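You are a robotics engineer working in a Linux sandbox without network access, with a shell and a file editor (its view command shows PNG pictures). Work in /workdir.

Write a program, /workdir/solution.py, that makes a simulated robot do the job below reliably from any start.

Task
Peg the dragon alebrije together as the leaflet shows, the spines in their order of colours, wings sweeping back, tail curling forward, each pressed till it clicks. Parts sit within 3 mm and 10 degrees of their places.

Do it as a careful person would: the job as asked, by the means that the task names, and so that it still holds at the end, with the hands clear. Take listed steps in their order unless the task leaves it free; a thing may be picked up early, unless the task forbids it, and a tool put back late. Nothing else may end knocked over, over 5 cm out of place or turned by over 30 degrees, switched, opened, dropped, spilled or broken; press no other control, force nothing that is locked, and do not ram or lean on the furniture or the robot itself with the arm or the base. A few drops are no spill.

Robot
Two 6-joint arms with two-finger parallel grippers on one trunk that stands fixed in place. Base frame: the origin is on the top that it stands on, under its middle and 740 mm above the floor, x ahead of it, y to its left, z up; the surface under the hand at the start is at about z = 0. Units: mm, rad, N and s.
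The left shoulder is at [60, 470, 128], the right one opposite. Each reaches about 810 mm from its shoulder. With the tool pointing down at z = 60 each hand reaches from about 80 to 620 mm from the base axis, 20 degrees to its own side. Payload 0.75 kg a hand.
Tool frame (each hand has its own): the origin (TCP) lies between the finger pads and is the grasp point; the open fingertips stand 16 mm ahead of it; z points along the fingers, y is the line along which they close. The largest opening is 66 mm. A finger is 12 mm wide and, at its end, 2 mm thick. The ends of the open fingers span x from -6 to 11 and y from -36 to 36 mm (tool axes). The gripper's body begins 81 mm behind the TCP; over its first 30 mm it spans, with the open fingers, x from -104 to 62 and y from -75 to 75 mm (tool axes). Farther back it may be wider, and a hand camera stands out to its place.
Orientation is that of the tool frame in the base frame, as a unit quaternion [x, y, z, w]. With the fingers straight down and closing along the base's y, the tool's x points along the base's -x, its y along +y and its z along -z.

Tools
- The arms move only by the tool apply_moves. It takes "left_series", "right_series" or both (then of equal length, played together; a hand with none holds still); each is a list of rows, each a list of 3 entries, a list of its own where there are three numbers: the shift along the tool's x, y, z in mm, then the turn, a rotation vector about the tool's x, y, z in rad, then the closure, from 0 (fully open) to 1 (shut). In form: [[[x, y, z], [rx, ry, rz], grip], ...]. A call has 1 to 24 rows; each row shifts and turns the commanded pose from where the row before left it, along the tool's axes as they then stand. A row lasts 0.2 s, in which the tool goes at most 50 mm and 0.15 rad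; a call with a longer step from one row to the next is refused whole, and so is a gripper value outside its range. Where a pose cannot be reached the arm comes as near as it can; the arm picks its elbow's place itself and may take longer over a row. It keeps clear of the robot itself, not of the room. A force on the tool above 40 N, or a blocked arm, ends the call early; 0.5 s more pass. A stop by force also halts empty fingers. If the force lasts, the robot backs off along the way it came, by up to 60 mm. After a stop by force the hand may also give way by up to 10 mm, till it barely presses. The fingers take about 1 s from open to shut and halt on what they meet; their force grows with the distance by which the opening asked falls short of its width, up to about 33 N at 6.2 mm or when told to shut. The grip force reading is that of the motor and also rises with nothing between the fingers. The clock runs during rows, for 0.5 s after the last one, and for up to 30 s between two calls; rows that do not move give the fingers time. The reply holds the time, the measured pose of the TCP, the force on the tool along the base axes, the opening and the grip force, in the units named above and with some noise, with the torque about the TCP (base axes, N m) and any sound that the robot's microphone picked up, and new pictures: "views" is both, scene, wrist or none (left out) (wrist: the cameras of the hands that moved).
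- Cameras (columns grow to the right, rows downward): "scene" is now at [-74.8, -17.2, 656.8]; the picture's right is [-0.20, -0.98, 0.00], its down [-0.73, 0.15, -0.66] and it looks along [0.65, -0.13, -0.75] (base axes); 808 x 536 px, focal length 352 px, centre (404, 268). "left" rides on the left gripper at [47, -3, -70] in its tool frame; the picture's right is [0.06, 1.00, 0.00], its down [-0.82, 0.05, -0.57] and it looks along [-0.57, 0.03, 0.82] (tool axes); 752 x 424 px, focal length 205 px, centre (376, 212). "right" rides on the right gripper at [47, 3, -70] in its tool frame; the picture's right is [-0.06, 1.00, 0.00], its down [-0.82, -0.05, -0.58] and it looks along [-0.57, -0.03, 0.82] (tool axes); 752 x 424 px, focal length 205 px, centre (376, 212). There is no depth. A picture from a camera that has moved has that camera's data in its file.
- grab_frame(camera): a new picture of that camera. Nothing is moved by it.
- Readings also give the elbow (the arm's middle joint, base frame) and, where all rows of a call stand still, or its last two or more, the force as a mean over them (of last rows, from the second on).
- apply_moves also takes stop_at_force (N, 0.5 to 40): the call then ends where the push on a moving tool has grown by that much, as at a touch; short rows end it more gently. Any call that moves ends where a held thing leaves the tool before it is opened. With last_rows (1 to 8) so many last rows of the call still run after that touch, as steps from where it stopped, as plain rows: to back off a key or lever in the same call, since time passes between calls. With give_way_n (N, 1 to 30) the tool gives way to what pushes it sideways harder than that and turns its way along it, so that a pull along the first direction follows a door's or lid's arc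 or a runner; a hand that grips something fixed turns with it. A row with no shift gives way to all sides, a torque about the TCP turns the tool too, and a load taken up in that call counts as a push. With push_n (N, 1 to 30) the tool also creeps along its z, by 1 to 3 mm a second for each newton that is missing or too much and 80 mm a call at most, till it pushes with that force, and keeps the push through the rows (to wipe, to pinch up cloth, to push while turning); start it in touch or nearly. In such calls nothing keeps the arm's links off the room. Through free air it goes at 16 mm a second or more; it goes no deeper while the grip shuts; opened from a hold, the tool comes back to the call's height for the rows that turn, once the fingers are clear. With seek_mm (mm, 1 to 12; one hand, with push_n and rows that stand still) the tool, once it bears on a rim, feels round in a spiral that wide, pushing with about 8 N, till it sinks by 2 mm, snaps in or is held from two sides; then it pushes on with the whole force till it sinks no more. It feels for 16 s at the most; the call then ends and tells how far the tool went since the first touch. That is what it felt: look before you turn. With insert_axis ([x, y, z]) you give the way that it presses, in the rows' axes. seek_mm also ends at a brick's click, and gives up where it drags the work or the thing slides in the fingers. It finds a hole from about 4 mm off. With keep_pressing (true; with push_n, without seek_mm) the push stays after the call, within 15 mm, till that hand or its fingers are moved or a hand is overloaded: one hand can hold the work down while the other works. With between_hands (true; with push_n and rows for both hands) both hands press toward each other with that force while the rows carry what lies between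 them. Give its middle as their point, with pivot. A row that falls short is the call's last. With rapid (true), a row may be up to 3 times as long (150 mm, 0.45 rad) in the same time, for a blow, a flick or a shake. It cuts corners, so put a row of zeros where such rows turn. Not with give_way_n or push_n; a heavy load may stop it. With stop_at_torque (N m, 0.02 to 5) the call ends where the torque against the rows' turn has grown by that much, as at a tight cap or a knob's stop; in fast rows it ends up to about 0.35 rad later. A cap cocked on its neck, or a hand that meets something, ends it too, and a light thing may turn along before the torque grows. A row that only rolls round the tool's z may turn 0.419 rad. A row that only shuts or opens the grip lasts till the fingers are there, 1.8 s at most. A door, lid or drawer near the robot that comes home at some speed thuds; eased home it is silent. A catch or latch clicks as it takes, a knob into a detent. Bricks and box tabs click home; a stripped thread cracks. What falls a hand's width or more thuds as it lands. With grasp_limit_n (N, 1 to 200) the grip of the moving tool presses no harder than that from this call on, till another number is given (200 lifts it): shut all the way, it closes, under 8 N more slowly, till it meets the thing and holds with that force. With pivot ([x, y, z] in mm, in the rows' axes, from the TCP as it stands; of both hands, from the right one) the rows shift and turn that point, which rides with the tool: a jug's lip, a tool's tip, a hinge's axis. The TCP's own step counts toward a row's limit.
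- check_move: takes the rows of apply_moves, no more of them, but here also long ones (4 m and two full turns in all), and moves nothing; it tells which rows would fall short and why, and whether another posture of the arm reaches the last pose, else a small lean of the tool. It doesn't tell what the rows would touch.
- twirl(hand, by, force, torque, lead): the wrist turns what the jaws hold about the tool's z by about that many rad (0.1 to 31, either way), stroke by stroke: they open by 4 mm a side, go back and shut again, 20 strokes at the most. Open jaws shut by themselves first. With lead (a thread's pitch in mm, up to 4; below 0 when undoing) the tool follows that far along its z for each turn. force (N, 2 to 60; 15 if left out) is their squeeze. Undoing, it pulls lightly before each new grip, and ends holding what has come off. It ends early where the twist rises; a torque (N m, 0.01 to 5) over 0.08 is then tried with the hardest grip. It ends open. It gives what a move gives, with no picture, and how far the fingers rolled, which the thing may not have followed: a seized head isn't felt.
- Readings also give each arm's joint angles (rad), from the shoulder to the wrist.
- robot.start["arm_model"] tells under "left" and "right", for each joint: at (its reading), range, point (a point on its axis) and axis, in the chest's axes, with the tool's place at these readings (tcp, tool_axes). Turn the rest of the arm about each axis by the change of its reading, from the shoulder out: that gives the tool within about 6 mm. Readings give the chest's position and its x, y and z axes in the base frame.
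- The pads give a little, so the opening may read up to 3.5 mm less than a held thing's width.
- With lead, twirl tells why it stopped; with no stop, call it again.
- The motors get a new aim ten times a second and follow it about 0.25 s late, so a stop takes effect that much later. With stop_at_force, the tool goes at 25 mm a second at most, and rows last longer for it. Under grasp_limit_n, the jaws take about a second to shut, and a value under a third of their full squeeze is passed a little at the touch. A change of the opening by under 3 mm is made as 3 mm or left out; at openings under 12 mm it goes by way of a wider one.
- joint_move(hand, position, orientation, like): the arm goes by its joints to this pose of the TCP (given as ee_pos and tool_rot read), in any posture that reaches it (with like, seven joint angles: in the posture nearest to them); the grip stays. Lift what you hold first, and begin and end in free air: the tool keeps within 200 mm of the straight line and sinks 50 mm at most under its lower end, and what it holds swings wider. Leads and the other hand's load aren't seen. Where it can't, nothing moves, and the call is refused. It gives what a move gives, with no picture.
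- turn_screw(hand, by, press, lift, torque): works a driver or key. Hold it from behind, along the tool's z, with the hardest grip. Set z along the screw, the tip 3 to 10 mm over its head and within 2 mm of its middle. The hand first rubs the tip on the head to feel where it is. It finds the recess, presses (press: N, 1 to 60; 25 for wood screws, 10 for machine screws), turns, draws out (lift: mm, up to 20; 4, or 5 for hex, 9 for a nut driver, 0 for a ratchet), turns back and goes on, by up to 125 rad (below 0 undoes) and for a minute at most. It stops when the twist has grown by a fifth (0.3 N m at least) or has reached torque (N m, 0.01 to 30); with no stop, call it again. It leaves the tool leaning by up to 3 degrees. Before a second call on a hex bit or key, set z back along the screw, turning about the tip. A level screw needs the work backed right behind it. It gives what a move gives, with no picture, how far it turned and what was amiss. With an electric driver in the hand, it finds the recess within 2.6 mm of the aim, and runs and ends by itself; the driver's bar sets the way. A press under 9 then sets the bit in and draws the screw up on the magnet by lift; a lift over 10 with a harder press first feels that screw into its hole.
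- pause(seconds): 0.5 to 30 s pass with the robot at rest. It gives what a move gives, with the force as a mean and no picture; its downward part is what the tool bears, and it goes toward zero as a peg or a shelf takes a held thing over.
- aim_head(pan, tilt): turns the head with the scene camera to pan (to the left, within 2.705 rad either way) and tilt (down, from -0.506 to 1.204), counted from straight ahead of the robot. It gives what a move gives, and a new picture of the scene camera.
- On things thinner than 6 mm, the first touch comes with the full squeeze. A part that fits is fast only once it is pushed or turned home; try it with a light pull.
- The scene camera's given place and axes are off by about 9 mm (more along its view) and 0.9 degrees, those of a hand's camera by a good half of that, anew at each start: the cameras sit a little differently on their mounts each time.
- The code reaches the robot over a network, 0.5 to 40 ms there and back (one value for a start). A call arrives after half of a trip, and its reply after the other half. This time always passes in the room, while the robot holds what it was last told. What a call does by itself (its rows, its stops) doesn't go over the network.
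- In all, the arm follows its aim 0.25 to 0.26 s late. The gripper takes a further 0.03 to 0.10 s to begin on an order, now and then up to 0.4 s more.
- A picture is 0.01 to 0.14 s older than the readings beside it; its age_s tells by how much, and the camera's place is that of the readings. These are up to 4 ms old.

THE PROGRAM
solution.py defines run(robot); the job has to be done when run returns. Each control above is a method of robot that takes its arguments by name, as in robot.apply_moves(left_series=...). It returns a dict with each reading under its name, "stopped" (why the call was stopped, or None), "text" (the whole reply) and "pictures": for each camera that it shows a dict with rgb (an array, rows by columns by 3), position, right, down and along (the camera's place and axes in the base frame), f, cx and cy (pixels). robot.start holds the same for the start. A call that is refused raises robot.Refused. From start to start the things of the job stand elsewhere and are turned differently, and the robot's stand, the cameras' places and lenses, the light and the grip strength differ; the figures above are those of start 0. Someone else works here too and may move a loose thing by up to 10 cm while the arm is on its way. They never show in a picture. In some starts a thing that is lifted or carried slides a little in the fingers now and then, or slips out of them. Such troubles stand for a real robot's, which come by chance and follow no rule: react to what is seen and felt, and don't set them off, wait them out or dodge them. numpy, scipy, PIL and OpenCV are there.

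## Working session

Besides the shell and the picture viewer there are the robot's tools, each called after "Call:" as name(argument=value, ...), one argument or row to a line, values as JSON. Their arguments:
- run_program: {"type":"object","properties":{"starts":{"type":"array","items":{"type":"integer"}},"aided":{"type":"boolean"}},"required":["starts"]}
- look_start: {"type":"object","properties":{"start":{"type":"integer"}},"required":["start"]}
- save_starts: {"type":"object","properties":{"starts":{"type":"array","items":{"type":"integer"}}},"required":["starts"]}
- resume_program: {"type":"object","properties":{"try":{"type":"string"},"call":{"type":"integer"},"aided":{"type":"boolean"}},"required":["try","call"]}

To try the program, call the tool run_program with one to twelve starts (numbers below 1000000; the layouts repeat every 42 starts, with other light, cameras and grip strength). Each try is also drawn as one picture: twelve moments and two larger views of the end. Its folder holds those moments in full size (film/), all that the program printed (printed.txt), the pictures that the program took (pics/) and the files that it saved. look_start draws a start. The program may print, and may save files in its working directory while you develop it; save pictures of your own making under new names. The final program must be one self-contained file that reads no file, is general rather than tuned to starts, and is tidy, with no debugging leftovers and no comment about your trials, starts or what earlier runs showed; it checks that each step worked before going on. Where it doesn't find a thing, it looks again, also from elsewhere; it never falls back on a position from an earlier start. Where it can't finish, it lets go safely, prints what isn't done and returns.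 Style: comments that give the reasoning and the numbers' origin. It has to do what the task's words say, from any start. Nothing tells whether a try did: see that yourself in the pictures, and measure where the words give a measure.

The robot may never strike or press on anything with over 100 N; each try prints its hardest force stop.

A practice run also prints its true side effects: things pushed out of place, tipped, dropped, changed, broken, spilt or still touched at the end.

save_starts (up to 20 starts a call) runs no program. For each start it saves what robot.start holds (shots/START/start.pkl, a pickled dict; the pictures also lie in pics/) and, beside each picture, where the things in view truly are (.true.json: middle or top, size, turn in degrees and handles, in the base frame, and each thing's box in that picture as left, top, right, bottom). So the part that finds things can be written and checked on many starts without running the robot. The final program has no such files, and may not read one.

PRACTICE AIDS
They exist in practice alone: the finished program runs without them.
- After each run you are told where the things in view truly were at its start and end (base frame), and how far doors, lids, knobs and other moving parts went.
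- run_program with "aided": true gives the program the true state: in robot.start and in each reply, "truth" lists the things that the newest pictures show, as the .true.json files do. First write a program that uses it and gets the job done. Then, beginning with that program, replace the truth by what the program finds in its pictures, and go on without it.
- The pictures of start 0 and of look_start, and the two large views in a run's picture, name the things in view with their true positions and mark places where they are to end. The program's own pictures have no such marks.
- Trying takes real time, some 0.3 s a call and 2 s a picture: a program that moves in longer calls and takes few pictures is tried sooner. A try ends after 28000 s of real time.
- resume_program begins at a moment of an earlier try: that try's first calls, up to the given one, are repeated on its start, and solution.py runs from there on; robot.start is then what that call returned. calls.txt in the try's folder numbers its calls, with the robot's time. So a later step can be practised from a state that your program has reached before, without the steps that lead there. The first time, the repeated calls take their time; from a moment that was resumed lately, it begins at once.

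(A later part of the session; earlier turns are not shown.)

View /workdir/runs/120_start1144/film.png

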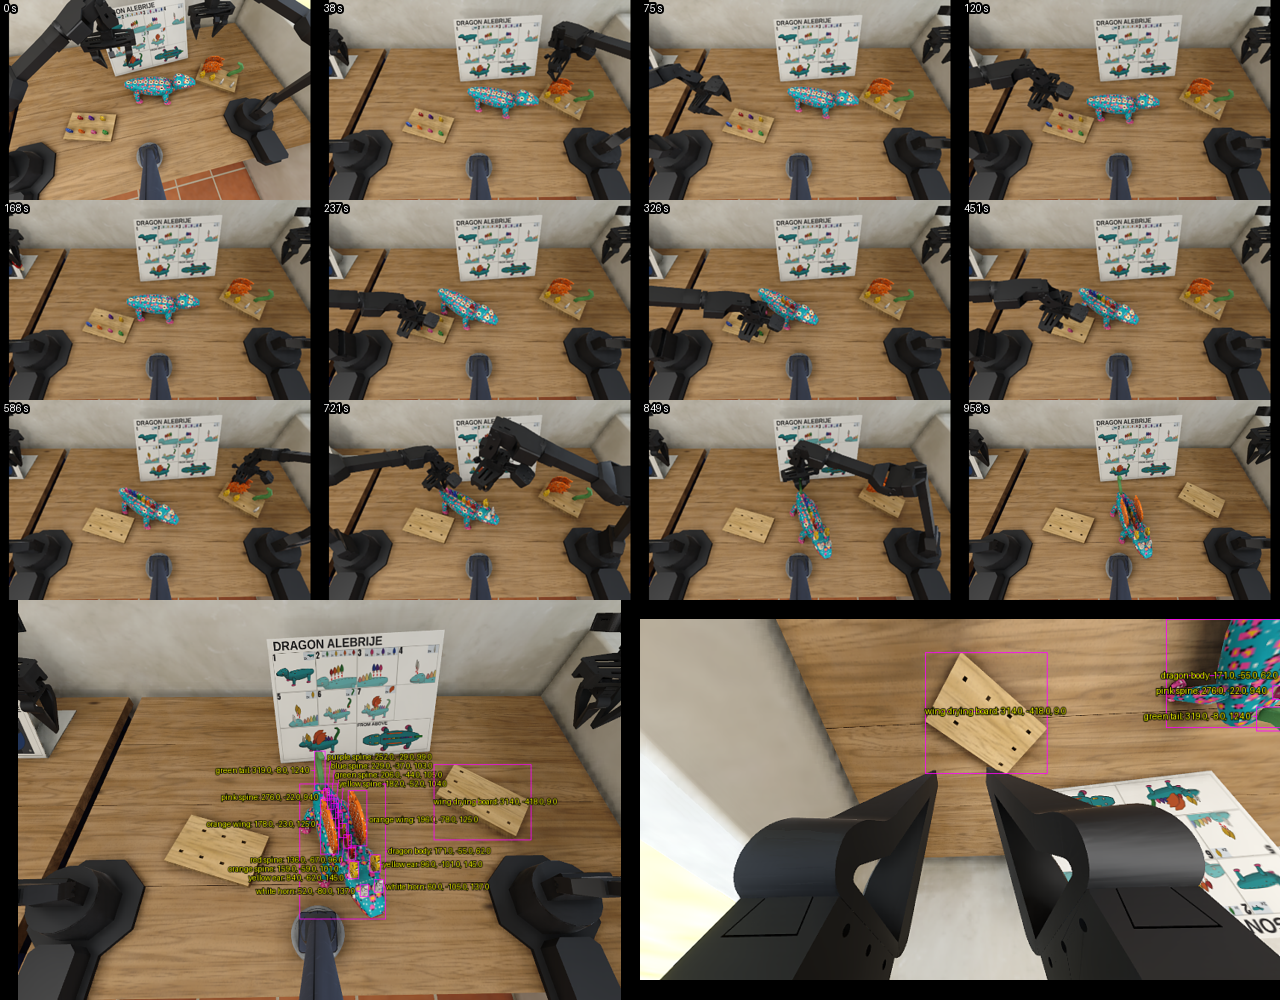

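View /workdir/runs/120_start1135/film.png

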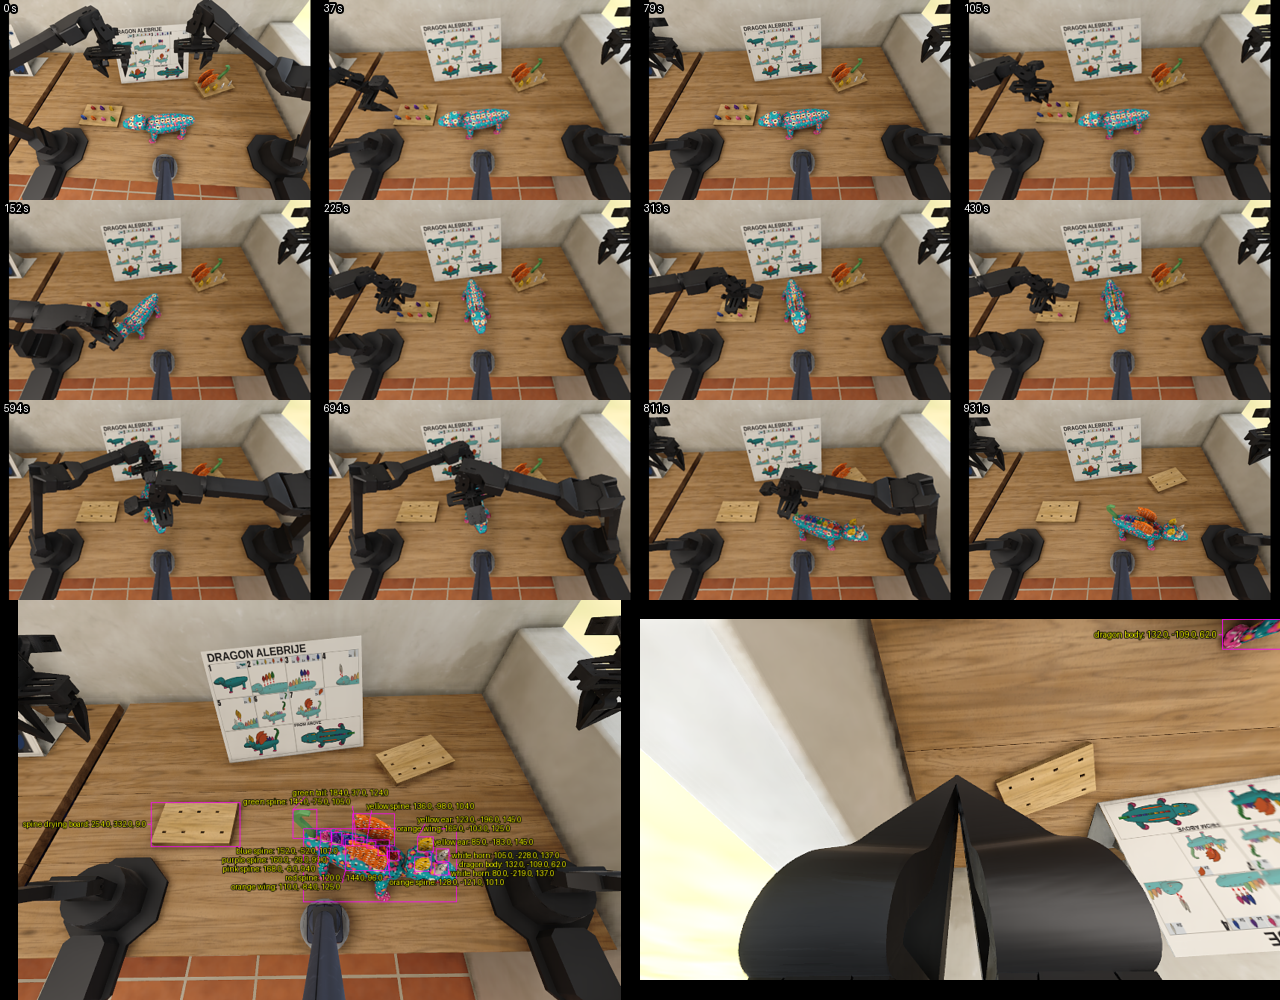

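```bash
cd /workdir && cat runs/120_*/printed.txt | sort | uniq -c; for d in runs/120_*; do echo -n "$(basename $d): "; grep -c aim_head $d/calls.txt; done | tr '\n' ' '; echo; cmp solution.py tmp/solution_119.py && cmp solution.py runs/120_start1146/solution.py && echo "final on disk"; grep -nE "open\(|pickle|truth|dbg|imwrite|imread" solution.py | head; grep -niE "#.*(trial|start [0-9]|earlier run|tries showed)" solution.py | head
```

```text
     12 All parts have clicked home.
      1 red spine: the dragon is not where it was
120_start1135: 2 120_start1136: 2 120_start1137: 2 120_start1138: 2 120_start1139: 2 120_start1140: 2 120_start1141: 2 120_start1142: 2 120_start1143: 2 120_start1144: 3 120_start1145: 2 120_start1146: 2 
final on disk
```

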